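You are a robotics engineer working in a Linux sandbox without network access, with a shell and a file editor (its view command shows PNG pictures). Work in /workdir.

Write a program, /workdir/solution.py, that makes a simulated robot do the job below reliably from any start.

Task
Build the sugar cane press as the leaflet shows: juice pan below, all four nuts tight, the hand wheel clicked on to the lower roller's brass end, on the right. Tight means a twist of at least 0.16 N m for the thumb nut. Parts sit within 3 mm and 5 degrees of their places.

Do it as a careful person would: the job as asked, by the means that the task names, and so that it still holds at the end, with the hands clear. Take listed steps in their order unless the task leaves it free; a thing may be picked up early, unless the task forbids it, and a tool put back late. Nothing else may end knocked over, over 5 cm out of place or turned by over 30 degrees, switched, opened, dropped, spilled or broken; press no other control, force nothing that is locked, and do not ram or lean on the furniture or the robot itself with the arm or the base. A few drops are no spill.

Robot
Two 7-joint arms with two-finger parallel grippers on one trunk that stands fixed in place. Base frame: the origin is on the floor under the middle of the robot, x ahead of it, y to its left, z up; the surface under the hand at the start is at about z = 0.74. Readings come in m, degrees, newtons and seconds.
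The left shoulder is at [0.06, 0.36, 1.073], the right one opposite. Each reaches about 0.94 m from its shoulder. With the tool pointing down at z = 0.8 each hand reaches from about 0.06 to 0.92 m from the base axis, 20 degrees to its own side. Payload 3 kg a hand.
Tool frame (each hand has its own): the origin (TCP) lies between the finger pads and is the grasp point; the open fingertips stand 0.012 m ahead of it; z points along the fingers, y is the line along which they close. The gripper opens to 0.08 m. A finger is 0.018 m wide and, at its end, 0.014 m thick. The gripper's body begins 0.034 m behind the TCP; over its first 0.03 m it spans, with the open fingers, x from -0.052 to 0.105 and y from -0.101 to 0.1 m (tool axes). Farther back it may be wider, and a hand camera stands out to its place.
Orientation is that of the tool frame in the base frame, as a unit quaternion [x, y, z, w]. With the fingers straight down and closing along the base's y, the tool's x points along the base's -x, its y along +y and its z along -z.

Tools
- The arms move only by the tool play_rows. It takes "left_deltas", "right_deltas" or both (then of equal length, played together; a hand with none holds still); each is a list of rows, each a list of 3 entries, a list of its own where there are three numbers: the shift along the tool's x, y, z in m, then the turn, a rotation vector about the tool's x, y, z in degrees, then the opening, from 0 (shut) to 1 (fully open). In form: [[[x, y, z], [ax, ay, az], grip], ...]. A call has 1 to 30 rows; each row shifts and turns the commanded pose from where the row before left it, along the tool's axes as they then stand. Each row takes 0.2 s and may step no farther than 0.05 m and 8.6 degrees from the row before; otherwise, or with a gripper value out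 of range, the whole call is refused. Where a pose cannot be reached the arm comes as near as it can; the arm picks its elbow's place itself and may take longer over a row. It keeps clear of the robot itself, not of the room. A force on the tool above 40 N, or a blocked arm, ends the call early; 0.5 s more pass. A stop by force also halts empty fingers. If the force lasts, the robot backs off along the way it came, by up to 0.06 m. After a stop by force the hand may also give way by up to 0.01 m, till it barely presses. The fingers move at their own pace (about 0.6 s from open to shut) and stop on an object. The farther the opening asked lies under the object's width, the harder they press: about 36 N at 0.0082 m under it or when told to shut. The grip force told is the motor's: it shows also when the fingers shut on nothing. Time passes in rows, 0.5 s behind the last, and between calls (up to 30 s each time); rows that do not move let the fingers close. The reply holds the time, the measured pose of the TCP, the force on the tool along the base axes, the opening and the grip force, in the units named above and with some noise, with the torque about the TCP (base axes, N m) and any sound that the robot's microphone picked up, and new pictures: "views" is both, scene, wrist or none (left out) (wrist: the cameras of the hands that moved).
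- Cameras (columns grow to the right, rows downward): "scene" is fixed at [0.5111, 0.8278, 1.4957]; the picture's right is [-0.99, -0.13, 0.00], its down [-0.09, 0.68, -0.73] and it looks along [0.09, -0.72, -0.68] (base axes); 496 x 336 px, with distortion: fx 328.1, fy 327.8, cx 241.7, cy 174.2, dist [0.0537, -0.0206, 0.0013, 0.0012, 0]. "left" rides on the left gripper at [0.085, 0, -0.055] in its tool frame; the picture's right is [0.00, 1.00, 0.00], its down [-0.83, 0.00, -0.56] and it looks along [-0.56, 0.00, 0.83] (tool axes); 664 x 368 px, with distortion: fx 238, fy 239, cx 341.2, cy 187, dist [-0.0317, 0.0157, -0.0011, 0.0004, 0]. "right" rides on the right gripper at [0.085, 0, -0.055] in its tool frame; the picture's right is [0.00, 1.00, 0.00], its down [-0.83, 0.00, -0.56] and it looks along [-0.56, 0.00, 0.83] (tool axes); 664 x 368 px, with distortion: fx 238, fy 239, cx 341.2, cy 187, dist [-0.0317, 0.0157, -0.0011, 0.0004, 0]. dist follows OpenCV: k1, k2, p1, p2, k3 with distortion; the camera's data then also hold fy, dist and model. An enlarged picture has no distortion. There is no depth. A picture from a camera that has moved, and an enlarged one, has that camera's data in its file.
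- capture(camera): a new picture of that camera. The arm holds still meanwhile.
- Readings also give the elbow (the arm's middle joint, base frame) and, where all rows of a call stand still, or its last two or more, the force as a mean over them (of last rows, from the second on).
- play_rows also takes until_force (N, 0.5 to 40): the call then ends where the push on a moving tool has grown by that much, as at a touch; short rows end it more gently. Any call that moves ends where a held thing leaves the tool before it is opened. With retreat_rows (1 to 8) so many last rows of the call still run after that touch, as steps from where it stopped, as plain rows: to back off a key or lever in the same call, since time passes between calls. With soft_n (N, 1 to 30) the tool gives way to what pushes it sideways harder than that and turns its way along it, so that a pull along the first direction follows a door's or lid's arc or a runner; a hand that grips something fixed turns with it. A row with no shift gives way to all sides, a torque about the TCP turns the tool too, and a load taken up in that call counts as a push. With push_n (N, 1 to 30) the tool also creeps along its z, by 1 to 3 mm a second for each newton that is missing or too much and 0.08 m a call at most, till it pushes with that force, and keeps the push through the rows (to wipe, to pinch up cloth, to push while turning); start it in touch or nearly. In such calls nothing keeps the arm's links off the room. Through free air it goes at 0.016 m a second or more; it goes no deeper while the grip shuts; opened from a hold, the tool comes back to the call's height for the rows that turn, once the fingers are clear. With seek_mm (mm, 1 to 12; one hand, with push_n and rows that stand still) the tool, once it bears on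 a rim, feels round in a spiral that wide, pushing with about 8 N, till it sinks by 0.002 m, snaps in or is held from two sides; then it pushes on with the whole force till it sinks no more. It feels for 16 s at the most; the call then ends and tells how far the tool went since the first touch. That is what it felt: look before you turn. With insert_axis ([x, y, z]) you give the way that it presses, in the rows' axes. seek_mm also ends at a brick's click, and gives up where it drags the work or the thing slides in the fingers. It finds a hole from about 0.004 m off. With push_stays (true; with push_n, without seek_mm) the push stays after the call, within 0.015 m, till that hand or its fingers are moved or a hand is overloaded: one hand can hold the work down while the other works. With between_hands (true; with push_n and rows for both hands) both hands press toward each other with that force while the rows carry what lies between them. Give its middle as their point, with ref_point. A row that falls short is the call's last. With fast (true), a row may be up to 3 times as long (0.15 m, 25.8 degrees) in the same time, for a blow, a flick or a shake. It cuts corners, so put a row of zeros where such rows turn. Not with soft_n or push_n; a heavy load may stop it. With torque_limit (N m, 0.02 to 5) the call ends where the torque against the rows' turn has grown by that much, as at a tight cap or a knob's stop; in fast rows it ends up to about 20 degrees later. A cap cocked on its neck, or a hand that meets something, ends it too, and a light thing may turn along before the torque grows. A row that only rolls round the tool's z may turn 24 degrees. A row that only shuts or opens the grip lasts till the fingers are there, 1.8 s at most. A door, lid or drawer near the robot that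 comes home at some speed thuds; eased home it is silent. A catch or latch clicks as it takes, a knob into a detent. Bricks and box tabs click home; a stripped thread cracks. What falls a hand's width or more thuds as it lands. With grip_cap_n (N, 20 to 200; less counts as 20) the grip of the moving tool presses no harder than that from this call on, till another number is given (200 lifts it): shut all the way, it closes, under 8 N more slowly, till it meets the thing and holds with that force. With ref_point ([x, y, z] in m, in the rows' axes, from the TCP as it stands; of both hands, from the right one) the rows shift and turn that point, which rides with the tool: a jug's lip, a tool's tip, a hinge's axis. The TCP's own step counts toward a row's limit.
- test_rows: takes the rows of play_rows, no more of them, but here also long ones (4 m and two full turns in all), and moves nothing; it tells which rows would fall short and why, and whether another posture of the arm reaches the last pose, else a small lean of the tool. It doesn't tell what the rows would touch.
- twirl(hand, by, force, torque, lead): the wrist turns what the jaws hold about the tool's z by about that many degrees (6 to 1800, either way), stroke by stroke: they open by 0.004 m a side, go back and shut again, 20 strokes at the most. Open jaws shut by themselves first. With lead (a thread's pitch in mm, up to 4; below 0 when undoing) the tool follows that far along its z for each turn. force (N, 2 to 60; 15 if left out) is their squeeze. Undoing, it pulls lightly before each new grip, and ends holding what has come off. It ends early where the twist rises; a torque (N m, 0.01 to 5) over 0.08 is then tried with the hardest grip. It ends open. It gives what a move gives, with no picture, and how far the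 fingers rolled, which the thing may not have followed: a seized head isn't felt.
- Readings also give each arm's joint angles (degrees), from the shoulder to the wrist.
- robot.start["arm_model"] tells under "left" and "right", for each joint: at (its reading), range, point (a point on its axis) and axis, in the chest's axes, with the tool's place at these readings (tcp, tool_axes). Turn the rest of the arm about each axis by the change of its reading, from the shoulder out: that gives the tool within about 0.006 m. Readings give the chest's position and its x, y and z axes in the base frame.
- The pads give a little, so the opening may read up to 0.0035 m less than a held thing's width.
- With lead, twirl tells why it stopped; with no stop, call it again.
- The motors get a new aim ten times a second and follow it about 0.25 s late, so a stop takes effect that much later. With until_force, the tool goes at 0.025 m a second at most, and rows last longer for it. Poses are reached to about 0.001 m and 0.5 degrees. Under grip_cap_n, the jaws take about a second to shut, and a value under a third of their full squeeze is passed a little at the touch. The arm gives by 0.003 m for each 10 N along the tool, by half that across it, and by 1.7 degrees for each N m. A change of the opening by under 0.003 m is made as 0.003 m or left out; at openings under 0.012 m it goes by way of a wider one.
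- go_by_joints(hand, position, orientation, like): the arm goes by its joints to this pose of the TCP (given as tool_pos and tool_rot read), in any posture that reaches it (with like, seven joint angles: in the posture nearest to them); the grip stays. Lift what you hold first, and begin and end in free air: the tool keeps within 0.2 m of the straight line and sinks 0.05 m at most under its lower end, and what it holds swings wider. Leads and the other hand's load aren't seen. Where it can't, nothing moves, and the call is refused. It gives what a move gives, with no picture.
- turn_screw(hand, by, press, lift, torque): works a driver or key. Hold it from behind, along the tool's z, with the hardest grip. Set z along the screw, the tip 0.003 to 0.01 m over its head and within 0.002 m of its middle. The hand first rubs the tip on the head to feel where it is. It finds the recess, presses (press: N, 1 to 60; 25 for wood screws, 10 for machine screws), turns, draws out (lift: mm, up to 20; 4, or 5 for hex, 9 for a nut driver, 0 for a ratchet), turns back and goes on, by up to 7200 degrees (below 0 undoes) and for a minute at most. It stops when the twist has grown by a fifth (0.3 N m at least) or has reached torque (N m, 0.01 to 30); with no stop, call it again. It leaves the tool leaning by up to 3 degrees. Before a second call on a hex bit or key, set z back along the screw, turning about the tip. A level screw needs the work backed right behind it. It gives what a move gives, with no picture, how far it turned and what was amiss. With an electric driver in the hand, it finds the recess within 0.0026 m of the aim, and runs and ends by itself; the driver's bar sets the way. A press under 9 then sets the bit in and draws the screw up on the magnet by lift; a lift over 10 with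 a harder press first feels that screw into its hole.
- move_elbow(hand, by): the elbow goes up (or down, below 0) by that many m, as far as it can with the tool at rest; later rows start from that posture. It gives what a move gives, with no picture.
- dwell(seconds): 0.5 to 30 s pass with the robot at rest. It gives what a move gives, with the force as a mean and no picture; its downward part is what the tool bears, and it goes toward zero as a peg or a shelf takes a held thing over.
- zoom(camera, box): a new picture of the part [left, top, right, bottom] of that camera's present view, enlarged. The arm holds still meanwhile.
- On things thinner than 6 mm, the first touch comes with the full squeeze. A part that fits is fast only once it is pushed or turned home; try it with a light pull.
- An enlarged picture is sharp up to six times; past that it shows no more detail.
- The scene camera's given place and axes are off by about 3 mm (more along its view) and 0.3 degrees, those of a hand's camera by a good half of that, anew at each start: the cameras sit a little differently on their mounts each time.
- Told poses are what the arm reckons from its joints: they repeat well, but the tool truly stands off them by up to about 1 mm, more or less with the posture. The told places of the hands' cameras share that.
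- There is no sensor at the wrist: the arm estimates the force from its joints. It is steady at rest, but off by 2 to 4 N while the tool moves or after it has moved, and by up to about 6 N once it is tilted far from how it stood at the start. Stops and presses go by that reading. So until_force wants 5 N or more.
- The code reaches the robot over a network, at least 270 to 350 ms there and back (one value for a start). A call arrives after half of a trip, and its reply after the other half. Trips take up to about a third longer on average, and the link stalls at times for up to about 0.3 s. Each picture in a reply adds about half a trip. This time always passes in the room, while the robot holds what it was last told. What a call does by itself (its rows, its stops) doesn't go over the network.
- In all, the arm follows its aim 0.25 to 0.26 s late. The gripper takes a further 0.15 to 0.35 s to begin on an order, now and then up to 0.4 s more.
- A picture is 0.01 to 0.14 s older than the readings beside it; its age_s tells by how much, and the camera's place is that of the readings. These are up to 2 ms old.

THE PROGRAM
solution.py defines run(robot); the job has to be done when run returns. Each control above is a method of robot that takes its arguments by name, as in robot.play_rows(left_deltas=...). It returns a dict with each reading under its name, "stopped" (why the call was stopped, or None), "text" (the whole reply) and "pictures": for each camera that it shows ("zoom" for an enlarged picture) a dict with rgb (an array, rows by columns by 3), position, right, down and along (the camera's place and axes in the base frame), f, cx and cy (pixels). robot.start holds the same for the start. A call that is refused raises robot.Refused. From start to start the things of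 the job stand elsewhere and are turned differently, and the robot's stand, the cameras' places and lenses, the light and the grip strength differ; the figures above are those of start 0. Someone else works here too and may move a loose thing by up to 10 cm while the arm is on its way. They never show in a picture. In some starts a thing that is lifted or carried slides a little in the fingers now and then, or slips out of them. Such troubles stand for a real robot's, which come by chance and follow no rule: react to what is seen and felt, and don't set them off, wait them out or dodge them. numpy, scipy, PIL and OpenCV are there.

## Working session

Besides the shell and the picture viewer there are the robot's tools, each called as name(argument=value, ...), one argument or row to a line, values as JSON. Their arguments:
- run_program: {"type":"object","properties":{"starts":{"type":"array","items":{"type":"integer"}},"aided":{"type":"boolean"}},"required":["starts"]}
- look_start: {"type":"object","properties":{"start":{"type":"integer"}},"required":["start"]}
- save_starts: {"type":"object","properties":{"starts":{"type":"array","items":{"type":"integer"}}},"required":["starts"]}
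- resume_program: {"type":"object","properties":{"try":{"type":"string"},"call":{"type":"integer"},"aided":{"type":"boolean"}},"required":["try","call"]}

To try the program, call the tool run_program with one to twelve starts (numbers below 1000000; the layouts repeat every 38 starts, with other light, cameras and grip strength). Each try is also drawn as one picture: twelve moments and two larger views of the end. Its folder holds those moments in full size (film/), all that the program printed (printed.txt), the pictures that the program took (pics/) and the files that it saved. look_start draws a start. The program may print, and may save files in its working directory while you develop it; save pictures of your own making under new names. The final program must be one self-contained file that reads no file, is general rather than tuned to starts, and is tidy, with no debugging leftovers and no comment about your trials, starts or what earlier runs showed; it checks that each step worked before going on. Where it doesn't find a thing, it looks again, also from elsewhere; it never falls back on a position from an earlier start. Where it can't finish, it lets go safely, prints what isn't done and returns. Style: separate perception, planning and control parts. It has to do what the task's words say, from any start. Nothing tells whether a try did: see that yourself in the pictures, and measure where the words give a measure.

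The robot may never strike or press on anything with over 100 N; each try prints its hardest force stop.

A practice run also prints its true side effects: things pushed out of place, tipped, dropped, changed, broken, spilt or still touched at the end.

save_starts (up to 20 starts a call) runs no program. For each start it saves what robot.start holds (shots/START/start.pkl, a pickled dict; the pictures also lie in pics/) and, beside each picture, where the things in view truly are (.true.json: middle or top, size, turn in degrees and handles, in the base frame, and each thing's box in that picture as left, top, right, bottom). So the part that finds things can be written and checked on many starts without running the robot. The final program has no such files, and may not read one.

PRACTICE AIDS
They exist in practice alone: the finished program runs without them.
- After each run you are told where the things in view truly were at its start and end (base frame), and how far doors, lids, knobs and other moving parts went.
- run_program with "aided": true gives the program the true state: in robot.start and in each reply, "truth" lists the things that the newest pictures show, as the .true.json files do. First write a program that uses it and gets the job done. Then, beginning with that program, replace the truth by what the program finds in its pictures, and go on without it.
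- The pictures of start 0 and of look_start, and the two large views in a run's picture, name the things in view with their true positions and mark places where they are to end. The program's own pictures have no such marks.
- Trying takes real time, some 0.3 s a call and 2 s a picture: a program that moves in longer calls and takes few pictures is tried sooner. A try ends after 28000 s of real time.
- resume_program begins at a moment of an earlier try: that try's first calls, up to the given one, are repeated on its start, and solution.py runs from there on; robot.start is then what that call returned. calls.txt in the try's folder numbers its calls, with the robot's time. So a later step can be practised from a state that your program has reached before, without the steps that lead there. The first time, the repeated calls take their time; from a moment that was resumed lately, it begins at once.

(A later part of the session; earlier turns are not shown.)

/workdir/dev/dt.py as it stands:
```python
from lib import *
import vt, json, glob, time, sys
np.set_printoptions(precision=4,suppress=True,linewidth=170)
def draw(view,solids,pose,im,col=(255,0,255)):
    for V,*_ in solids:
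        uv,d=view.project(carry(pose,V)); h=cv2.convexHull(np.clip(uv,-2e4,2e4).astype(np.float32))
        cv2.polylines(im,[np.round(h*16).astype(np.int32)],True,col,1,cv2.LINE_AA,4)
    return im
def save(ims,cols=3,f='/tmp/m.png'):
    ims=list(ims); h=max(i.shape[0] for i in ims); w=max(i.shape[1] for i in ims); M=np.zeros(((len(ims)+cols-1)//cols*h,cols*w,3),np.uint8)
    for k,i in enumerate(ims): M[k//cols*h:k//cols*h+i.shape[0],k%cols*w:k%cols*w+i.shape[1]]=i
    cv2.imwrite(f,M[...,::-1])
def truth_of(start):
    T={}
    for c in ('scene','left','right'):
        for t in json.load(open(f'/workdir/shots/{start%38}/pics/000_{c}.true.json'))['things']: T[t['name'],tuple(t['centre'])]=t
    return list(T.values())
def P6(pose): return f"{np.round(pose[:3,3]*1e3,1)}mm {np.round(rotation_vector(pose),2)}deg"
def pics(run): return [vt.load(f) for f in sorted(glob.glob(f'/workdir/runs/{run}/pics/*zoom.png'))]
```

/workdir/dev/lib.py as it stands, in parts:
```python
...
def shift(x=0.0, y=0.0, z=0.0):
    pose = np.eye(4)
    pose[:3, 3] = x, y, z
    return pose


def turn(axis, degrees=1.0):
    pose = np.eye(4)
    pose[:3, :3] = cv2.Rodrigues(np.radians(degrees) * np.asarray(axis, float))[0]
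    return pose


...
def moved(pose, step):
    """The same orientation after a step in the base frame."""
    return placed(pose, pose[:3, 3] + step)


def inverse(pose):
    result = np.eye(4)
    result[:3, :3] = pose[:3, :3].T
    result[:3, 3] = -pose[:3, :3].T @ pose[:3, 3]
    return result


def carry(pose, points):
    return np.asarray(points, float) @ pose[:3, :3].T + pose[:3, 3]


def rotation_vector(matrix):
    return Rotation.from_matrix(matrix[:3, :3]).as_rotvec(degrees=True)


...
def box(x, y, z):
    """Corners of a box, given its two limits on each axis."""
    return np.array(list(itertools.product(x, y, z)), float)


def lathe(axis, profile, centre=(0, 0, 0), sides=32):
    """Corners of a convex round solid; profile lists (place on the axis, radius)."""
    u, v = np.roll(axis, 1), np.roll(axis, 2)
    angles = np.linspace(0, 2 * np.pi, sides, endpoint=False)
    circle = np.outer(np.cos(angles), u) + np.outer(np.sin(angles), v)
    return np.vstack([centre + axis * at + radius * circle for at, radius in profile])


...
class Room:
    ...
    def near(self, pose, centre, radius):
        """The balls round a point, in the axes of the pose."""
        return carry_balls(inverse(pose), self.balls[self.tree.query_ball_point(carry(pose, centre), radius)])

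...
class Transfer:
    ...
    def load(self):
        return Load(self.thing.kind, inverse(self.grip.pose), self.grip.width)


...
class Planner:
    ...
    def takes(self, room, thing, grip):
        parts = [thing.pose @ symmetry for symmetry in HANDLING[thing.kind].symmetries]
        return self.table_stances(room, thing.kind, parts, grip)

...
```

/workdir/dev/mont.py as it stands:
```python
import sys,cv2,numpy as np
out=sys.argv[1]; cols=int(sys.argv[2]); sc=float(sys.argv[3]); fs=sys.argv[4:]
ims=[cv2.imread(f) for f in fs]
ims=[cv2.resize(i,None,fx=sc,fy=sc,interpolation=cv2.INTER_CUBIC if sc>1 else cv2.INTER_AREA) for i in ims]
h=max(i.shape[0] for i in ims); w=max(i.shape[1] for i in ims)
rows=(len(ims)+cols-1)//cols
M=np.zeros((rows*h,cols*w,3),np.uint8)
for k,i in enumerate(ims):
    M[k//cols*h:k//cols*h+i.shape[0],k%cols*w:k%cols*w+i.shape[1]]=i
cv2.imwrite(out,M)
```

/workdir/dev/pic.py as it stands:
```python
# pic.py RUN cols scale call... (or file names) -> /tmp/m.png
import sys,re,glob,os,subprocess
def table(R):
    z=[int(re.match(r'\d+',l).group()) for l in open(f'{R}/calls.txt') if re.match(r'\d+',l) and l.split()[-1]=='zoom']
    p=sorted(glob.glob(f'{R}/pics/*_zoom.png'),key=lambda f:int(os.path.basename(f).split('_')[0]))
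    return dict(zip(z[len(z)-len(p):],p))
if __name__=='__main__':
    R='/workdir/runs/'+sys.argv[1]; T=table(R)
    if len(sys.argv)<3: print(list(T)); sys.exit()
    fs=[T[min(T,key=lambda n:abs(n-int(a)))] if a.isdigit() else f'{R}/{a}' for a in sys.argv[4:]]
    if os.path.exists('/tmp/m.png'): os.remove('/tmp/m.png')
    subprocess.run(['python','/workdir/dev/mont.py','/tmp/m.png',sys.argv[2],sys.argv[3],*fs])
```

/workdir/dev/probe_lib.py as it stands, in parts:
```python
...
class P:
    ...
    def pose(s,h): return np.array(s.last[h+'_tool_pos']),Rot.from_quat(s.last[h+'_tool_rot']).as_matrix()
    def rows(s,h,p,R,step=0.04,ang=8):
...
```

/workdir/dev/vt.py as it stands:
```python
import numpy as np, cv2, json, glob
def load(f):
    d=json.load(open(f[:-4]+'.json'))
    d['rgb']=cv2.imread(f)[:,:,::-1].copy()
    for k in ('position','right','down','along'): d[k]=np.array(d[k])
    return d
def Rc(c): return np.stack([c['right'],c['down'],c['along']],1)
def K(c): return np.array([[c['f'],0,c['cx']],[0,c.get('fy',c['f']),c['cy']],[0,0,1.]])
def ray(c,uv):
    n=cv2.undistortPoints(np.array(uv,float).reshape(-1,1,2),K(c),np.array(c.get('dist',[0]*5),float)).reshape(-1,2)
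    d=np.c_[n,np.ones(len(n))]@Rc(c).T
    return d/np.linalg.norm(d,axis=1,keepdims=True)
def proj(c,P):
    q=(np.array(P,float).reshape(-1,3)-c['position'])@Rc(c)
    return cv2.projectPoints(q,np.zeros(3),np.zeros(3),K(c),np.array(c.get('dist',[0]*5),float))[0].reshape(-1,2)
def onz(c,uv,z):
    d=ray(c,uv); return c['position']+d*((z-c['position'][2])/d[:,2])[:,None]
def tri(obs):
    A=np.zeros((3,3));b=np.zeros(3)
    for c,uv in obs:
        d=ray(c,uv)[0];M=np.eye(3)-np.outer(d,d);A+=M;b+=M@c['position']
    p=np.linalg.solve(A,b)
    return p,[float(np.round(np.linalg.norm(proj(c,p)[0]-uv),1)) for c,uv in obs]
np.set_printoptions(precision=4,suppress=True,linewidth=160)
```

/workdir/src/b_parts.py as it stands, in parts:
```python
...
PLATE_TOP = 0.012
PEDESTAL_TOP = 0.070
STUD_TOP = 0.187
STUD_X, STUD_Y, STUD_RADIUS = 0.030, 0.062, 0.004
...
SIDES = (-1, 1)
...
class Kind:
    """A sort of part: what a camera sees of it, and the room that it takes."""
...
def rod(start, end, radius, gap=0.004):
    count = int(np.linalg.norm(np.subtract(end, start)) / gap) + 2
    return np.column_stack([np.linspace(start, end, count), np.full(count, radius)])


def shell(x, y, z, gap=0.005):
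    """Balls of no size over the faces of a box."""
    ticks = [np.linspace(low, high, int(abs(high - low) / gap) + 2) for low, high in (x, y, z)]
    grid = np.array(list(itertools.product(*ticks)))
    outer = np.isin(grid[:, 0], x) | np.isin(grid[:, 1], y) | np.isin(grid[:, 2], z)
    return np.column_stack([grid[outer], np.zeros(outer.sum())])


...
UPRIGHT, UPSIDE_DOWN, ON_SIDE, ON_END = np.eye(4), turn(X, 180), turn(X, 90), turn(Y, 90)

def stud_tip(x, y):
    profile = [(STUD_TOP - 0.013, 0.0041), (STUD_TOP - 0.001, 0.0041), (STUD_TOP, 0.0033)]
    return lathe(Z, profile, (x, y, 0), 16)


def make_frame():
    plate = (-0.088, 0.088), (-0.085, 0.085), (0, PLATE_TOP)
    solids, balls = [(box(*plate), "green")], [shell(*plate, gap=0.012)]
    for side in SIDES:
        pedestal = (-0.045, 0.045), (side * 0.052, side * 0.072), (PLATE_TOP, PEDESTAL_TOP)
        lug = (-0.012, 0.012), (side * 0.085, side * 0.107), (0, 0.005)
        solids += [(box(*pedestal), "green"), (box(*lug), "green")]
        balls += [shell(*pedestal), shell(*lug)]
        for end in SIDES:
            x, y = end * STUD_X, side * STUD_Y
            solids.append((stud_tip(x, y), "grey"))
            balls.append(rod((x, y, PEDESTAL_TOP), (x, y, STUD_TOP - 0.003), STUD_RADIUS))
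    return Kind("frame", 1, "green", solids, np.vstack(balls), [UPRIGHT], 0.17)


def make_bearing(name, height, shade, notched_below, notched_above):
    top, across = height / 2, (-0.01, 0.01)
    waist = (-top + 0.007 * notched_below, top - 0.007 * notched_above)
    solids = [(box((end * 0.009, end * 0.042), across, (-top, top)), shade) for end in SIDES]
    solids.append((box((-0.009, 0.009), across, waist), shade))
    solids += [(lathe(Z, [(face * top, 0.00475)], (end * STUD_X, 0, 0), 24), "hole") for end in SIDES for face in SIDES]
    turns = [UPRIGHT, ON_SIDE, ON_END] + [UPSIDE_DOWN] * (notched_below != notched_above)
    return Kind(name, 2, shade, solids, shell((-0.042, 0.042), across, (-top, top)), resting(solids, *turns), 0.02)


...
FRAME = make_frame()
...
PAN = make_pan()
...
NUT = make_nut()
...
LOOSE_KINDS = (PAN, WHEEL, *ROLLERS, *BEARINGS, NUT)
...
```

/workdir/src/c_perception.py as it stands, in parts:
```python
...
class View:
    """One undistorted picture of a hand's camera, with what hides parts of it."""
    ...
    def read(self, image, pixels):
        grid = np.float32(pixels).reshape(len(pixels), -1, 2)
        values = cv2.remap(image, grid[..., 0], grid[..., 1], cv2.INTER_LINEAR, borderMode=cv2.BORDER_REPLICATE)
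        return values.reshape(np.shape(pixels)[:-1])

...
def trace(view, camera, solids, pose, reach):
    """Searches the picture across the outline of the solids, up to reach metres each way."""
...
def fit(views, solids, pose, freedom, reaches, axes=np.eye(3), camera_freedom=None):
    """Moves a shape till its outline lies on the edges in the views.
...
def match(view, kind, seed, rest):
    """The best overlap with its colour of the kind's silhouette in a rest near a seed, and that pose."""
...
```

```bash
cd /workdir/dev; python - <<'E'
s=open('t_fit030.py').read()
s=s.replace("re.match(r'\\d+ \\S+ dwell '+side,x) and int(x.split()[0])<=n]","re.match(r'\\d+ \\S+ dwell ',x) and last<int(x.split()[0])<=n]; last=n")
open('t_fit030.py','w').write(s)
E
OMP_NUM_THREADS=1 python t_fit030.py | sed 's/030_start//; s/| old.*| frame/|/'
cat > t_held030.py <<'E'
from dt import *
import pickle, re, os
KN={k.name:k for k in LOOSE_KINDS}
C=pickle.load(open('/tmp/cal030.pkl','rb')); rows={}
for run,(R,T,log,cal) in C.items():
    side=None; first=True
    for l in log:
        m=re.match(r'# (\d+) take (\w+)',l)
        if m: side=m[2]; first=True
        m=re.match(r'# (\d+) held',l)
        if m:
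            n=int(m[1]); d=pickle.load(open(f'{R}/held_{n:03d}.pkl','rb')); k=KN[d['kind']]
            if k.name not in sys.argv[1:]: continue
            v=View(vt.load(T[n]),cal[side]['corr'],cal[side]['wood'],d['args'][2])
            free={PAN:(0.003,0.0005,0.003,0.5,4,0.2),NUT:(0.003,0.0003,0.003,0,2,0)}.get(k,(0.003,0.0005,0.003,0.5,4,0.2))
            p0=d['pose']@d['load']; r=fit([v],k.solids,p0,free,(0.006,0.003,0.0015,0.001),axes=d['pose'][:3,:3])
            A=d['pose'][:3,:3]; e=(r.pose-p0)[:3,3]@A*1e3; t=(d['truth'][0][0]-p0[:3,3])@A*1e3 if d['truth'] else np.zeros(3)*np.nan
            ang=rotation_vector(r.pose@inverse(p0))@A
            rows.setdefault((k.name,first),[]).append([*(e-t),ang[1]])
            if not first and (np.abs(e-t).max()>1.3 or np.abs(t).max()>2): print(run[9:],n,k.name[:3],'fit',e.round(1),round(ang[1],1),'true',t.round(1),d['truth'] and d['truth'][0][2],{a:round(b,2) for a,b in r.agreement.items()})
            first=False
for k,v in rows.items(): v=np.array(v); print(k,len(v),np.nanmedian(v,0).round(2),(1.48*np.nanmedian(np.abs(v-np.nanmedian(v,0)),0)).round(2))
E
OMP_NUM_THREADS=1 python t_held030.py "thumb nut" "juice pan" "bottom bearing" "hand wheel"
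```

```text
101 left [-2.  -0.7 -3. ]mm [0.   0.15 0.19]deg | [-0.5  0.1  0.7] 0.67
101 right [-3.2  0.3 -2.4]mm [ 0.01  0.07 -0.  ]deg | [-0.5 -0.2  0.3] 0.72
103 left [ 0.1  1.3 -5.6]mm [-0.1  -0.07  0.08]deg | [-0.7  0.2  2.5] 0.72
103 right [-0.3  0.7 -1. ]mm [-0.19 -0.13  0.35]deg | [-0.2  0.1 -0. ] 0.7
105 left [-0.   0.1 -2.8]mm [ 0.01  0.02 -0.01]deg | [-0.4  0.1  1.3] 0.79
105 right [-0.4  0.8 -3.9]mm [-0.08  0.06  0.06]deg | [-0.3 -0.1  1.2] 0.77
107 left [ 0.  -0.4 -0.6]mm [0.05 0.08 0.18]deg | [-0.4  0.3  1.5] 0.77
107 right [ 1.6 -1.1 -2.5]mm [-0.03 -0.07  0.03]deg | [-0.4 -0.1  1.1] 0.77
111 left [-0.5  1.8 -1.6]mm [-0.1  -0.05  0.18]deg | [-0.5  0.2  2.1] 0.73
111 right [-0.2 -2.1 -2.8]mm [0.03 0.17 0.02]deg | [-0.  -0.2  0.8] 0.8
112 left [-0.4 -0.  -2.1]mm [-0.06 -0.25  0.03]deg | [-0.3  0.2  1.7] 0.8
112 right [ 2.   1.7 -3.3]mm [-0.14 -0.17  0.2 ]deg | [-0.5  0.   2.6] 0.77
45 left [-1.6  1.  -0.8]mm [ 0.13 -0.14  0.24]deg | [0.  0.3 1.8] 0.77
45 right [-0.6 -0.1 -3. ]mm [ 0.15 -0.36  0.55]deg | [-0.2  0.4  0.5] 0.75
81 left [ 0.5 -0.2 -5.9]mm [0.04 0.07 0.07]deg | [-0.3  0.1  0.5] 0.72
81 right [-0.8  0.8  0.1]mm [ 0.03  0.15 -0.06]deg | [-0.6 -0.1  1.5] 0.67
91 left [ 1.   1.9 -3. ]mm [0.18 0.   0.21]deg | [-0.1  0.2  1.1] 0.75
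91 right [-0.7 -0.2 -1.6]mm [0.   0.   0.08]deg | [-0.   0.   1.2] 0.74
92 left [ 2.  -0.4  2. ]mm [ 0.05 -0.01  0.11]deg | [-0.3  0.1  0.8] 0.84
92 right [ 0.9  1.1 -2.9]mm [ 0.14 -0.21 -0.01]deg | [-0.4 -0.   0.4] 0.76
95 left [-0.4 -0.7  1. ]mm [ 0.03 -0.03  0.19]deg | [-0.1  0.3  1.1] 0.81
95 right [-0.7 -0.3 -5.2]mm [ 0.01 -0.06  0.25]deg | [-0.1  0.1  0.5] 0.72
99 left [ 0.6 -0.4 -4. ]mm [-0.13  0.17  0.15]deg | [-0.1  0.2  2.1] 0.74
99 right [0.5 1.4 0.8]mm [ 0.17 -0.    0.03]deg | [-0.  -0.1  0.7] 0.76
101 50 jui fit [ 1.8  0.2 -1.3] -0.3 true [0.4 0.2 0.5] 0 {'grey': 0.34}
101 66 bot fit [ 0.4 -0.5 -1.8] -2.0 true [ 1.2 -0.6  0.4] 0 {'hole': 1.0, 'white': 0.69}
101 84 bot fit [ 0.6 -0.3 -3. ] 0.0 true [-1.1  0.7 -0.5] 0 {'hole': 1.0, 'white': 0.82}
101 211 thu fit [-2.   0.9  0.1] -0.7 true [ 0.1 -0.1  0.8] 0 {'brass': 1.0, 'hole': 1.0}
101 250 thu fit [-1.6 -0.1 -0.3] -0.9 true [-0.   0.4  0. ] 0 {'brass': 0.99, 'hole': 1.0}
101 269 thu fit [-1.8  0.9 -1.4] -0.3 true [-0.1 -0.3 -0.8] 0 {'brass': 1.0, 'hole': 1.0}
101 288 han fit [-0.7 -0.9 -1.4] -1.8 true [-1.5 -0.6 -2.6] 88 {'brass': 0.0, 'red': 0.73}
103 59 jui fit [ 1.3  0.4 -1. ] -1.0 true [0.6 1.8 0.6] 0 {'grey': 0.28}
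103 93 bot fit [ 1.  -0.7 -1.5] 0.9 true [ 0.3 -0.3  0.2] 0 {'hole': 1.0, 'white': 0.68}
103 225 thu fit [ 0.2  0.5 -1.1] -0.9 true [ 1.9 -0.6  1. ] 0 {'brass': 1.0, 'hole': 1.0}
103 246 thu fit [-2.   0.8 -0.3] -0.9 true [-0.3  0.   0.2] 0 {'brass': 1.0, 'hole': 1.0}
103 320 thu fit [-2.3  1.  -0.4] -0.7 true [-0.5 -0.1  0.3] 0 {'brass': 1.0, 'hole': 1.0}
103 391 thu fit [ 1.1  0.6 -2.8] -0.0 true [ 1.7 -0.9 -0.2] 0 {'brass': 0.69, 'hole': 1.0}
103 463 thu fit [ 0.7  0.7 -1.5] -0.1 true [ 0.7 -0.5  0.1] 0 {'brass': 0.63, 'hole': 1.0}
105 87 jui fit [ 1.3 -0.  -1.6] -1.6 true [-0.8  1.2  0. ] 0 {'grey': 0.42}
105 141 bot fit [ 1.4 -0.2 -1.5] -0.1 true [-0.3  0.3 -0.1] 0 {'hole': 1.0, 'white': 0.72}
105 159 bot fit [ 1.2 -0.8 -2.3] 0.4 true [-0.2  0.  -1. ] 0 {'hole': 1.0, 'white': 0.87}
107 54 jui fit [ 1.   0.3 -0.2] -1.4 true [-0.8  0.4  0.6] 0 {'grey': 0.29}
107 88 bot fit [ 0.3  0.9 -0.7] -0.5 true [-0.7  0.6  1.2] 0 {'hole': 1.0, 'white': 0.88}
111 54 jui fit [ 0.2  0.3 -0.5] -2.0 true [-1.6 -0.1  0. ] 0 {'grey': 0.26}
111 72 bot fit [-0.  -0.4 -1.9] 0.7 true [-1.8 -0.6 -0.7] 0 {'hole': 1.0, 'white': 0.57}
111 88 bot fit [ 0.7  0.6 -1.6] -0.5 true [-0.9 -0.2  0.7] 0 {'hole': 1.0, 'white': 0.91}
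111 216 thu fit [-0.8  0.2 -0.2] -1.2 true [1.  0.4 0.1] 0 {'brass': 1.0, 'hole': 1.0}
111 270 thu fit [ 6.8  0.  -5.4] 5.2 true [-1.  -0.   0.5] 180 {'brass': 0.65, 'hole': 1.0}
111 445 thu fit [ 5.2  0.3 -4.1] 6.9 true [-3.8 -0.1 -0.4] 180 {'brass': 0.53, 'hole': 1.0}
112 50 jui fit [ 0.9 -0.3 -1.3] -1.8 true [-1.2 -0.2 -0.2] 0 {'grey': 0.26}
112 68 bot fit [0.3 0.4 2.2] 2.9 true [0.4 0.  0.3] 0 {'hole': 1.0, 'white': 0.59}
112 84 bot fit [ 0.3 -0.2 -1.1] -0.6 true [-1.1  0.7  0.6] 0 {'hole': 1.0, 'white': 0.88}
112 226 thu fit [-1.6  0.6 -0.6] -0.8 true [-0.1 -0.2 -0.1] 0 {'brass': 1.0, 'hole': 1.0}
45 59 jui fit [1.  0.3 0.5] -0.5 true [-0.4  0.4  0.9] 0 {'grey': 0.28}
45 77 bot fit [-0.5 -0.3  2.2] -3.0 true [-0.2 -0.6  2.9] 2 {'hole': 0.98, 'white': 0.87}
45 94 bot fit [ 1.1 -0.1 -1. ] 0.2 true [-0.4  0.1 -0. ] 0 {'hole': 1.0, 'white': 0.99}
45 109 bot fit [ 0.  -0.6 -0.8] -0.4 true [-0.1 -1.   0.5] 0 {'hole': 1.0, 'white': 0.83}
45 259 thu fit [-1.3 -0.3 -0.9] -1.2 true [-0.7 -0.6  0.7] 0 {'brass': 1.0, 'hole': 1.0}
81 54 jui fit [ 1.   0.3 -1.4] -1.0 true [-1.2  1.3  0.1] 0 {'grey': 0.26}
81 73 bot fit [ 1.1 -0.5 -1.8] 0.3 true [ 0.1  0.6 -0.2] 0 {'hole': 1.0, 'white': 0.73}
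91 54 jui fit [ 0.6  0.  -1.5] -1.5 true [-1.6  0.9 -0.4] 0 {'grey': 0.29}
91 73 bot fit [ 0.7 -0.3 -2.2] -0.0 true [ 0.4 -0.3  0. ] 0 {'hole': 1.0, 'white': 0.59}
91 91 bot fit [ 2.4 -0.1 -1.7] -0.4 true [0.4 0.5 0.8] 0 {'hole': 1.0, 'white': 1.0}
91 107 bot fit [ 1.4  1.  -2.5] -0.0 true [ 0.  -0.   0.6] 0 {'hole': 1.0, 'white': 0.68}
91 279 thu fit [-1.6  0.  -1.3] -0.5 true [-0.7 -0.4  0.2] 0 {'brass': 1.0, 'hole': 1.0}
91 319 han fit [-0.7 -0.3 -4.2] -0.8 true [-1.5 -0.1 -2.6] 89 {'brass': 0.0, 'red': 0.73}
92 54 jui fit [ 0.4 -0.2 -0.4] -1.7 true [-2.5  0.8 -0. ] 0 {'grey': 0.29}
92 103 bot fit [-0.1  0.5 -1. ] -0.3 true [-0.9 -0.1  0.3] 0 {'hole': 1.0, 'white': 0.83}
92 219 thu fit [-0.6  0.2 -0.8] -1.0 true [ 1.   1.4 -0.1] 0 {'brass': 0.96, 'hole': 1.0}
92 257 thu fit [-0.9 -0.2 -1.2] -2.0 true [-0.5 -0.6  0.7] 0 {'brass': 1.0, 'hole': 1.0}
95 54 jui fit [ 1.1  0.2 -0.7] -1.3 true [-0.2  0.2  0.6] 0 {'grey': 0.31}
95 213 thu fit [-0.8  0.5 -1.6] -1.1 true [-0.1  0.5  0.1] 0 {'brass': 0.98, 'hole': 1.0}
95 234 thu fit [-1.8  0.4 -0.3] -0.9 true [ 0.  -0.1 -0.1] 0 {'brass': 1.0, 'hole': 1.0}
95 274 thu fit [-0.3  0.3 -1.4] -0.7 true [0.2 0.6 0.3] 0 {'brass': 0.99, 'hole': 1.0}
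95 293 han fit [-0.1  0.6 -2.7] -1.5 true [-1.7 -0.1 -2.7] 88 {'brass': 0.0, 'red': 0.71}
99 55 jui fit [ 1.6  0.5 -1.2] -1.2 true [-0.5  0.5 -0. ] 0 {'grey': 0.34}
99 119 bot fit [ 1.   0.3 -2. ] 0.4 true [ 0.5  0.9 -0.4] 0 {'hole': 1.0, 'white': 0.93}
99 239 thu fit [-0.8 -0.5 -1.6] -0.7 true [-0.3 -0.3  0. ] 0 {'brass': 0.97, 'hole': 1.0}
('juice pan', True) 14 [ 0.72 -0.03 -1.46 -0.27] [0.76 0.55 0.61 0.42]
('juice pan', False) 12 [ 1.96 -0.14 -1.17 -1.36] [0.37 0.52 0.54 0.46]
('bottom bearing', True) 28 [ 0.55  0.08 -1.4  -0.29] [0.84 0.53 0.59 0.42]
('bottom bearing', False) 26 [ 0.66  0.01 -1.32  0.01] [1.11 0.71 0.92 0.65]
('thumb nut', True) 45 [ 0.29  0.2  -1.08 -0.72] [0.54 0.61 0.49 0.36]
('thumb nut', False) 41 [-0.58  0.01 -1.07 -0.86] [0.74 0.73 0.64 0.38]
('hand wheel', True) 5 [ 1.23 -0.6  -0.62 -1.13] [0.89 0.16 1.08 0.47]
('hand wheel', False) 5 [ 0.79  0.47  0.37 -0.83] [0.25 0.55 0.68 0.34]
```

```bash
cd /workdir/dev; cat > cal_frame2.py <<'E'
from dt import *
import pickle, re
from scipy.sparse import lil_matrix
C=pickle.load(open('/tmp/cal030.pkl','rb')); sets=[]
for run,(R,T,log,cal) in C.items():
    last=0
    for l in log:
        m=re.match(r'# (\d+) cal (\w+)',l)
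        if m:
            n,side=int(m[1]),m[2]; c=cal[side]
            dw=[int(x.split()[0]) for x in log if re.match(r'\d+ \S+ dwell ',x) and last<int(x.split()[0])<=n]; last=n
            E=[]
            for d in dw:
                v=View(vt.load(T[d+1]),np.eye(4),c['wood'],0.08); e=trace(v,v.pose@c['corr'],FRAME.solids,c['frame'],0.002); ok=np.isfinite(e.miss)
                E.append((v.pose,v.focal,v.centre,e.points[ok],e.pixels[ok],e.normals[ok],e.metres[ok],e.shades[ok]))
            sets.append((c,E))
names='plx ply plz pex pyi pyo pez lugx lugy lugz stz str stlow'.split()
def basis(P):
    x,y,z=P.T; ax,ay=np.abs(x),np.abs(y); B=np.zeros((len(P),3,len(names))); near=lambda a,b:np.abs(a-b)<2e-4
    stud=z>0.1; ped=~stud&(ax<0.0452)&(ay>0.0518)&(ay<0.0722)&(z>0.0118); lug=~stud&(ay>0.0849)&(ax<0.0122)&(z<0.0052)&~near(ay,0.085); pl=~(stud|ped|lug)
    B[:,0,0]=pl*near(ax,0.088)*np.sign(x); B[:,1,1]=pl*near(ay,0.085)*np.sign(y); B[:,2,2]=pl*near(z,0.012)
    B[:,0,3]=ped*near(ax,0.045)*np.sign(x); B[:,1,4]=ped*near(ay,0.052)*np.sign(y); B[:,1,5]=ped*near(ay,0.072)*np.sign(y); B[:,2,6]=ped*near(z,0.07)
    B[:,0,7]=lug*near(ax,0.012)*np.sign(x); B[:,1,8]=lug*near(ay,0.107)*np.sign(y); B[:,2,9]=lug*near(z,0.005)
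    B[:,2,10]=stud*(z>0.1858); B[:,2,12]=stud*(z<0.1742)
    r=np.c_[x-np.sign(x)*0.03,y-np.sign(y)*0.062]; B[:,:2,11]=stud[:,None]*r/np.linalg.norm(r,axis=1,keepdims=True)
    return B
sets=[(c,[(*e,basis(e[3])) for e in E]) for c,E in sets]; K=len(names)
def res1(th,v,c,E):
    corr=shift(*v[:3]*1.5e-3)@turn(v[3:6]*0.2); fr=moved(c['frame']@turn(Z,v[8]),(v[6]*4e-3,v[7]*4e-3,0)); out=[]
    for pose,f,cen,P,px,nr,me,sh,B in E:
        q=carry(inverse(pose@corr)@fr,P+B@th*1e-3); e=((q[:,:2]/q[:,2:]*f+cen-px)*nr).sum(1)/np.maximum(0.0004/me,0.5)
        out.append(0.5*np.sign(e)*np.sqrt(np.log1p(e**2)))
    return np.concatenate(out+[v*np.array([1,1,0.7,1,1,1,.1,.1,.1])*3])
def res(x): return np.concatenate([res1(x[:K],x[K+9*i:K+9*i+9],*s) for i,s in enumerate(sets)])
x0=np.concatenate([np.zeros(K)]+[np.r_[c['corr'][:3,3]/1.5e-3,rotation_vector(c['corr'])/0.2,0,0,0] for c,E in sets])
n=[len(res1(x0[:K],x0[K:K+9],*s)) for s in sets]; S=lil_matrix((sum(n),len(x0))); S[:,:K]=1; o=0
for i,k in enumerate(n): S[o:o+k,K+9*i:K+9*i+9]=1; o+=k
r=least_squares(res,x0,jac_sparsity=S,max_nfev=25); print((res(x0)**2).sum(),2*r.cost,sum(n))
print(dict(zip(names,r.x[:K].round(2)))); V=r.x[K:].reshape(-1,9); print(V.mean(0)*[1.5,1.5,1.5,.2,.2,.2,4,4,1]); print(V.std(0)*[1.5,1.5,1.5,.2,.2,.2,4,4,1])
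E
time OMP_NUM_THREADS=1 python cal_frame2.py
```

```text
8165.739255044124 4153.834261652091 31300
{'plx': np.float64(-0.79), 'ply': np.float64(-0.78), 'plz': np.float64(-1.28), 'pex': np.float64(-0.82), 'pyi': np.float64(1.95), 'pyo': np.float64(-0.02), 'pez': np.float64(-3.91), 'lugx': np.float64(-0.76), 'lugy': np.float64(-0.86), 'lugz': np.float64(0.14), 'stz': np.float64(-0.53), 'str': np.float64(0.04), 'stlow': np.float64(-0.81)}
[-0.1771 -0.0582  0.1396 -0.0173 -0.0066  0.0489  0.2552 -0.0271  0.0632]
[1.0592 0.947  1.9611 0.0709 0.0974 0.0478 0.0742 0.1135 0.1245]
real	0m13.935s
user	0m13.556s
sys	0m0.372s
```

```bash
cd /workdir; python - <<'E'
p='src/b_parts.py'; s=open(p).read()
old=s[s.index('def stud_tip'):s.index('def make_bearing')]
new='''def stud_tip(x, y):
    profile = [(STUD_TOP - 0.0138, 0.0041), (STUD_TOP - 0.0015, 0.0041), (STUD_TOP - 0.0005, 0.0033)]
    return lathe(Z, profile, (x, y, 0), 16)


def make_frame():
    """Its edges are rounded, so the green solids are a little smaller than the room that it takes."""
    solids = [(box((-0.0872, 0.0872), (-0.0842, 0.0842), (0, 0.0107)), "green")]
    balls = [shell((-0.088, 0.088), (-0.085, 0.085), (0, PLATE_TOP), gap=0.012)]
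    for side in SIDES:
        lug = (-0.0112, 0.0112), (side * 0.0842, side * 0.1061), (0, 0.005)
        solids += [(box((-0.0442, 0.0442), (side * 0.054, side * 0.072), (0.0107, 0.066)), "green"), (box(*lug), "green")]
        balls += [shell((-0.045, 0.045), (side * 0.052, side * 0.072), (PLATE_TOP, PEDESTAL_TOP)), shell(*lug)]
        for end in SIDES:
            x, y = end * STUD_X, side * STUD_Y
            solids.append((stud_tip(x, y), "grey"))
            balls.append(rod((x, y, PEDESTAL_TOP), (x, y, STUD_TOP - 0.003), STUD_RADIUS))
    return Kind("frame", 1, "green", solids, np.vstack(balls), [UPRIGHT], 0.17)


'''
open(p,'w').write(s.replace(old,new))
E
cat src/[a-e]_*.py > dev/lib.py; cd dev; export OMP_NUM_THREADS=1; python t_fit030.py | sed 's/030_start//; s/| old.*| frame/|/' | cut -c1-90;  python t_held030.py "thumb nut" "juice pan" "bottom bearing" "hand wheel" "spacer bearing" "clamp bearing"
```

```text
101 left [-1.4 -0.9 -0. ]mm [0.01 0.09 0.09]deg | [-0.1 -0.2  0.7] 0.86
101 right [-3.1 -0.3 -0.4]mm [-0.11  0.04  0.11]deg | [-0.2 -0.2  0.3] 0.89
103 left [-0.2  1.  -3.5]mm [-0.11  0.02 -0.09]deg | [-0.4  0.2  2.5] 0.92
103 right [-0.4  0.6  2.1]mm [-0.17 -0.12  0.53]deg | [ 0.1  0.2 -0. ] 0.9
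105 left [-0.  -0.3 -0.4]mm [-0.02  0.01 -0.07]deg | [-0.2  0.2  1.3] 0.92
105 right [-0.7  0.5 -1.3]mm [-0.09  0.07  0.3 ]deg | [-0.   0.   1.2] 0.92
107 left [ 0.1 -0.7  1.8]mm [0.02 0.07 0.23]deg | [-0.1  0.2  1.5] 0.92
107 right [ 1.3 -1.4  0.1]mm [-0.06 -0.05  0.23]deg | [-0.1  0.1  1.1] 0.88
111 left [-0.5  1.5  0.7]mm [-0.12 -0.07  0.15]deg | [-0.3  0.2  2.1] 0.88
111 right [-0.4 -2.4 -0.3]mm [0.01 0.19 0.15]deg | [ 0.2 -0.1  0.8] 0.9
112 left [-0.5 -0.2 -0.1]mm [-0.03 -0.23  0.24]deg | [-0.2  0.1  1.7] 0.93
112 right [ 2.1  1.8 -0.8]mm [-0.07 -0.22  0.42]deg | [-0.3  0.2  2.6] 0.88
45 left [-1.5  0.8  1.6]mm [ 0.13 -0.16  0.19]deg | [0.2 0.2 1.8] 0.9
45 right [-0.3 -0.7 -0.9]mm [ 0.05 -0.44  0.61]deg | [0.1 0.5 0.5] 0.84
81 left [ 0.9 -0.7 -3.3]mm [-0.03  0.03 -0.03]deg | [ 0.1 -0.1  0.5] 0.88
81 right [-0.6  0.4  2.7]mm [-0.02  0.12  0.07]deg | [-0.3 -0.1  1.5] 0.81
91 left [ 1.2  1.5 -0.5]mm [ 0.11 -0.02  0.11]deg | [0.2 0.1 1.1] 0.95
91 right [-1.  -0.5  1.3]mm [-0.    0.02  0.44]deg | [0.2 0.2 1.2] 0.89
92 left [ 2.1 -0.8  4.4]mm [ 0.01 -0.03  0.07]deg | [0.  0.  0.8] 0.95
92 right [ 1.   0.5 -0.7]mm [ 0.04 -0.23 -0.07]deg | [-0.1 -0.   0.4] 0.89
95 left [-0.4 -1.2  3.6]mm [-0.03 -0.01  0.07]deg | [0.1 0.1 1.1] 0.94
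95 right [-1.3 -0.6 -2.2]mm [-0.02  0.02  0.41]deg | [0.2 0.2 0.5] 0.88
99 left [ 0.8 -0.7 -1.8]mm [-0.15  0.15  0.1 ]deg | [0.  0.  2.1] 0.92
99 right [0.4 1.1 3.5]mm [0.15 0.01 0.15]deg | [ 0.2 -0.1  0.7] 0.89
101 50 jui fit [ 2.4  0.2 -0.4] 0.2 true [0.4 0.2 0.5] 0 {'grey': 0.34}
101 66 bot fit [-0.3 -0.4 -0. ] -2.2 true [ 1.2 -0.6  0.4] 0 {'hole': 1.0, 'white': 0.69}
101 127 spa fit [-1.3  0.1  1.8] -0.9 true [0.3 1.  0.4] 0 {'blue': 0.99, 'hole': 1.0}
101 145 spa fit [-1.4 -0.9 -0.1] -0.6 true [ 0.7 -1.  -1. ] 1 {'blue': 0.89, 'hole': 1.0}
101 195 cla fit [ 0.  -0.9  1.3] -0.8 true [ 1.4 -0.3  0.9] 0 {'black': 0.81, 'hole': 0.98}
101 211 thu fit [-2.6  0.8  1.8] -0.8 true [ 0.1 -0.1  0.8] 0 {'brass': 1.0, 'hole': 1.0}
101 230 thu fit [-0.7 -0.5  1.1] -1.2 true [1.1 0.1 0.4] 0 {'brass': 0.98, 'hole': 1.0}
101 250 thu fit [-2.  -0.2  1.3] -0.9 true [-0.   0.4  0. ] 0 {'brass': 0.99, 'hole': 1.0}
101 269 thu fit [-2.4  0.9  0.3] -0.4 true [-0.1 -0.3 -0.8] 0 {'brass': 1.0, 'hole': 1.0}
101 288 han fit [-1.4 -0.9  0.4] -2.0 true [-1.5 -0.6 -2.6] 88 {'brass': 0.0, 'red': 0.73}
103 59 jui fit [ 2.5  0.2 -0.3] 0.5 true [0.6 1.8 0.6] 0 {'grey': 0.27}
103 75 bot fit [-1.6  0.7  2.4] 2.4 true [1.  0.2 0.3] 0 {'hole': 1.0, 'white': 0.37}
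103 127 spa fit [-1.4  0.2  0.9] -1.0 true [ 1.3 -1.2  0.6] 0 {'blue': 0.98, 'hole': 1.0}
103 144 spa fit [-1.  -0.5  1.2] -0.4 true [-1.6  0.8 -0.1] 0 {'blue': 0.97, 'hole': 1.0}
103 189 cla fit [-1.2  0.4  1.1] -0.6 true [ 1.2 -0.6 -0.1] 0 {'black': 0.92, 'hole': 0.99}
103 225 thu fit [-1.1  0.3  1.4] -0.8 true [ 1.9 -0.6  1. ] 0 {'brass': 1.0, 'hole': 1.0}
103 246 thu fit [-2.7  0.7  1.4] -0.8 true [-0.3  0.   0.2] 0 {'brass': 1.0, 'hole': 1.0}
103 320 thu fit [-3.   1.   1.3] -0.6 true [-0.5 -0.1  0.3] 0 {'brass': 1.0, 'hole': 1.0}
103 391 thu fit [-0.2  0.4 -0.4] 0.2 true [ 1.7 -0.9 -0.2] 0 {'brass': 0.68, 'hole': 1.0}
105 87 jui fit [ 1.8 -0.3 -0.3] -0.7 true [-0.8  1.2  0. ] 0 {'grey': 0.43}
105 193 spa fit [-1.4  0.2  1.8] -0.3 true [0.2 0.1 0.6] 0 {'blue': 0.98, 'hole': 0.96}
107 54 jui fit [1.6 0.1 0.9] -0.5 true [-0.8  0.4  0.6] 0 {'grey': 0.3}
107 72 bot fit [-1.4 -0.1  0. ] -1.8 true [0.3 0.  0.1] 0 {'hole': 1.0, 'white': 0.5}
107 120 spa fit [-0.9  0.1  3.6] 1.6 true [-0.1 -0.6  2.9] 3 {'blue': 0.99, 'hole': 1.0}
107 136 spa fit [-1.3  0.1  1.1] -0.9 true [0.2 0.4 0.3] 0 {'blue': 1.0, 'hole': 1.0}
107 168 cla fit [-1.9  0.5  0.8] -0.7 true [-1.3 -0.1 -0.7] 0 {'black': 0.78, 'hole': 1.0}
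107 184 cla fit [-1.2  0.2  1.7] -0.6 true [0.5 0.2 0.6] 0 {'black': 0.99, 'hole': 0.98}
107 202 thu fit [-1.7  0.2  1.4] -1.1 true [-0.5 -0.4 -0.3] 0 {'brass': 0.98, 'hole': 1.0}
107 223 thu fit [-2.1  0.4  1.3] -1.0 true [-0.7  0.4  0.5] 0 {'brass': 0.99, 'hole': 1.0}
107 244 thu fit [-2.2 -0.6  1.4] -0.8 true [ 0.2 -0.1  0.2] 0 {'brass': 1.0, 'hole': 1.0}
107 263 thu fit [-2.5  0.4  2.2] -1.1 true [-1.7 -0.3 -0.1] 0 {'brass': 1.0, 'hole': 1.0}
107 283 han fit [-1.3 -0.2  1. ] -0.9 true [-0.7 -0.9 -1.7] 89 {'brass': 0.0, 'red': 0.8}
111 54 jui fit [0.5 0.1 0.8] -1.3 true [-1.6 -0.1  0. ] 0 {'grey': 0.27}
111 120 spa fit [-2.  -0.2  0.8] -0.9 true [ 0.1 -0.4  0.3] 0 {'blue': 0.83, 'hole': 1.0}
111 136 spa fit [-1.3  0.1  0.5] -0.9 true [ 0.9 -0.7 -0.3] 0 {'blue': 0.98, 'hole': 1.0}
111 168 cla fit [-1.7 -0.1  0.3] -0.7 true [ 0.7 -0.1 -0.8] 0 {'black': 0.94, 'hole': 0.99}
111 216 thu fit [-1.6  0.2  1.7] -1.2 true [1.  0.4 0.1] 0 {'brass': 1.0, 'hole': 1.0}
111 270 thu fit [ 5.9 -0.  -3.4] 5.2 true [-1.  -0.   0.5] 180 {'brass': 0.64, 'hole': 1.0}
111 445 thu fit [ 4.3  0.2 -2.1] 6.7 true [-3.8 -0.1 -0.4] 180 {'brass': 0.51, 'hole': 1.0}
112 50 jui fit [ 1.4 -0.3 -0.4] -0.7 true [-1.2 -0.2 -0.2] 0 {'grey': 0.26}
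112 68 bot fit [-0.7  0.3  3.9] 2.9 true [0.4 0.  0.3] 0 {'hole': 1.0, 'white': 0.57}
112 116 spa fit [-2.2 -0.2  1.4] 0.7 true [-1.9 -0.1 -1.1] 0 {'blue': 0.92, 'hole': 1.0}
112 132 spa fit [-1.1  0.4  1.5] 1.1 true [-0.4  0.6  0.1] 1 {'blue': 0.92, 'hole': 1.0}
112 164 cla fit [-1.7  0.2  1.6] -0.4 true [ 0.3 -0.3  0.5] 0 {'black': 0.97, 'hole': 1.0}
112 226 thu fit [-2.4  0.5  1.1] -0.7 true [-0.1 -0.2 -0.1] 0 {'brass': 1.0, 'hole': 1.0}
112 248 thu fit [-2.7  0.2  1.2] -1.2 true [-0.4  0.1  0.3] 0 {'brass': 1.0, 'hole': 1.0}
112 322 thu fit [-2.7  0.1  0. ] -0.5 true [-0.9  0.1 -0.9] 0 {'brass': 1.0, 'hole': 1.0}
45 59 jui fit [1.1 0.3 1.8] -0.2 true [-0.4  0.4  0.9] 0 {'grey': 0.28}
45 77 bot fit [-1.6 -0.3  4.2] -2.9 true [-0.2 -0.6  2.9] 2 {'hole': 0.98, 'white': 0.87}
45 208 cla fit [-2.2  1.1  2. ] -0.4 true [-1.5  1.7  0.2] 0 {'black': 0.94, 'hole': 1.0}
45 224 cla fit [-1.4  0.3  2.1] -0.5 true [-0.8  0.7  0.5] 0 {'black': 0.98, 'hole': 0.98}
45 240 thu fit [-2.1 -0.1  1.4] -0.8 true [0.1 0.  0.4] 0 {'brass': 1.0, 'hole': 1.0}
45 259 thu fit [-2.1 -0.3  0.9] -1.1 true [-0.7 -0.6  0.7] 0 {'brass': 1.0, 'hole': 1.0}
81 54 jui fit [ 1.8  0.4 -0.3] -0.1 true [-1.2  1.3  0.1] 0 {'grey': 0.27}
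81 91 spa fit [-2.7  0.5  1.5] -0.9 true [-0.1  0.5 -0.2] 0 {'blue': 0.85, 'hole': 1.0}
91 54 jui fit [0.6 0.1 0.4] -0.7 true [-1.6  0.9 -0.4] 0 {'grey': 0.29}
91 141 spa fit [-1.6 -0.6 -0.2] -0.7 true [-0.2  0.1 -1.4] 0 {'blue': 1.0, 'hole': 0.96}
91 159 spa fit [-1.8  0.6  1. ] -0.9 true [-0.3  0.   0.4] 0 {'blue': 0.96, 'hole': 1.0}
91 207 cla fit [-1.7 -1.1  1.4] -0.2 true [-0.5 -0.3 -0.3] 0 {'black': 0.9, 'hole': 0.9}
91 241 thu fit [-2.   0.2  1. ] -0.7 true [-0.7  0.5  0.2] 0 {'brass': 1.0, 'hole': 1.0}
91 279 thu fit [-2.5  0.2  0.8] -0.5 true [-0.7 -0.4  0.2] 0 {'brass': 1.0, 'hole': 1.0}
91 298 thu fit [-1.5 -0.3  1. ] -0.7 true [0.2 0.1 0.1] 0 {'brass': 1.0, 'hole': 1.0}
91 319 han fit [-2.1 -0.6 -1.7] -0.9 true [-1.5 -0.1 -2.6] 89 {'brass': 0.0, 'red': 0.72}
92 54 jui fit [ 1.2 -0.1  0.3] -0.9 true [-2.5  0.8 -0. ] 0 {'grey': 0.3}
92 72 bot fit [-1.5  0.1  2.3] 2.4 true [-0.7  0.8 -0.3] 0 {'hole': 1.0, 'white': 0.78}
92 88 spa fit [-1.4  0.2  1.4] -0.7 true [0.4 0.8 0.4] 0 {'blue': 0.99, 'hole': 1.0}
92 135 spa fit [-0.8 -0.   1.5] -0.9 true [0.7 0.9 0.7] 0 {'blue': 1.0, 'hole': 1.0}
92 185 cla fit [-1.7  0.1  3.3] -3.2 true [-2.  -0.5  1.7] 2 {'black': 0.81, 'hole': 1.0}
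92 219 thu fit [-1.5  0.3  1.2] -1.0 true [ 1.   1.4 -0.1] 0 {'brass': 0.95, 'hole': 1.0}
92 238 thu fit [-2.4 -0.3  1.2] -0.8 true [-0.5 -1.2  0.2] 1 {'brass': 1.0, 'hole': 1.0}
92 276 thu fit [-1.7 -0.   1.7] -0.7 true [-0.3  0.9  0.6] 0 {'brass': 1.0, 'hole': 1.0}
92 297 han fit [-1.9 -0.3  0.9] -0.7 true [-0.3 -0.9 -1.9] 89 {'brass': 0.0, 'red': 0.7}
95 54 jui fit [ 1.4 -0.3  0.9] -0.4 true [-0.2  0.2  0.6] 0 {'grey': 0.29}
95 70 bot fit [-1.4  0.2  1.1] -0.4 true [0.2 0.3 0.5] 0 {'hole': 1.0, 'white': 0.68}
95 120 spa fit [-2.1  0.1  0.7] -0.8 true [-0.6 -0.1 -0.5] 1 {'blue': 1.0, 'hole': 1.0}
95 136 spa fit [-1.2 -0.1  1. ] -0.4 true [ 0.1 -0.4  0.2] 0 {'blue': 0.99, 'hole': 0.94}
95 181 cla fit [-1.2 -0.2  1.7] -0.6 true [ 0.4  0.6 -0.3] 1 {'black': 0.65, 'hole': 1.0}
95 197 cla fit [-2.6  0.6  2.6] 1.7 true [0.4 0.1 1.2] 2 {'black': 1.0, 'hole': 1.0}
95 213 thu fit [-1.6  0.   0.6] -1.0 true [-0.1  0.5  0.1] 0 {'brass': 1.0, 'hole': 1.0}
95 234 thu fit [-2.8  0.5  1.9] -0.9 true [ 0.  -0.1 -0.1] 0 {'brass': 0.99, 'hole': 1.0}
95 255 thu fit [-1.1 -0.6  1.4] -1.2 true [0.4 0.4 0.2] 1 {'brass': 0.99, 'hole': 1.0}
95 274 thu fit [-1.3 -0.1  1. ] -0.6 true [0.2 0.6 0.3] 0 {'brass': 0.99, 'hole': 1.0}
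95 293 han fit [-1.5  0.1 -0. ] -1.6 true [-1.7 -0.1 -2.7] 88 {'brass': 0.0, 'red': 0.7}
99 55 jui fit [ 2.2  0.4 -0.1] -0.3 true [-0.5  0.5 -0. ] 0 {'grey': 0.33}
99 88 bot fit [-1.3 -0.5  3.1] 2.8 true [-0.4 -1.2 -0. ] 0 {'hole': 1.0, 'white': 0.85}
99 151 spa fit [-2.1 -0.2  0.6] -0.9 true [-0.6  0.3 -0.5] 1 {'blue': 1.0, 'hole': 1.0}
99 173 spa fit [-1.9 -0.5  1.2] -0.7 true [-1.8 -0.1 -0.6] 0 {'blue': 0.96, 'hole': 0.9}
99 207 cla fit [-1.4  0.2  2.3] -0.8 true [0.4 0.2 0.6] 0 {'black': 0.7, 'hole': 1.0}
99 239 thu fit [-2.  -0.6  0.8] -0.7 true [-0.3 -0.3  0. ] 0 {'brass': 0.99, 'hole': 1.0}
99 260 thu fit [-1.8  0.2  1.6] -0.4 true [ 0.2  1.  -0.4] 0 {'brass': 1.0, 'hole': 1.0}
99 279 thu fit [-2.2 -0.3  1.7] -1.0 true [-0.5  0.6  0.2] 1 {'brass': 0.99, 'hole': 1.0}
99 365 thu fit [-1.8 -0.2  1.4] -0.8 true [-0.3  0.1  0.4] 1 {'brass': 0.99, 'hole': 1.0}
('juice pan', True) 14 [ 0.06 -0.09  0.56 -0.11] [0.97 0.75 0.39 0.32]
('juice pan', False) 12 [ 2.26 -0.42  0.09 -0.47] [0.56 0.61 0.65 0.39]
('bottom bearing', True) 28 [-0.52  0.05  0.53 -0.28] [0.81 0.63 0.57 0.38]
('bottom bearing', False) 26 [-0.4  -0.01  0.67 -0.11] [0.96 0.72 0.81 0.58]
('spacer bearing', True) 24 [-1.53  0.38  1.08 -0.95] [0.69 0.91 0.4  0.29]
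('spacer bearing', False) 23 [-1.5  -0.01  1.03 -0.75] [0.73 0.77 0.35 0.28]
('clamp bearing', True) 22 [-1.27  0.07  1.13 -0.54] [0.97 0.44 0.46 0.2 ]
('clamp bearing', False) 20 [-1.18  0.02  1.15 -0.57] [0.73 0.79 0.43 0.24]
('thumb nut', True) 45 [-0.62  0.08  0.82 -0.61] [0.42 0.57 0.44 0.29]
('thumb nut', False) 41 [-1.67 -0.    0.97 -0.78] [0.69 0.84 0.32 0.42]
('hand wheel', True) 5 [ 0.34 -0.7   1.54 -1.27] [0.24 0.55 1.23 0.54]
('hand wheel', False) 5 [-0.6   0.22  2.69 -0.89] [1.06 0.6  0.12 0.25]
```

```bash
cd /workdir/dev; python pic.py 030_start107 3 0.8 72 136 184 223 54 283
```

```text
(no output)
```

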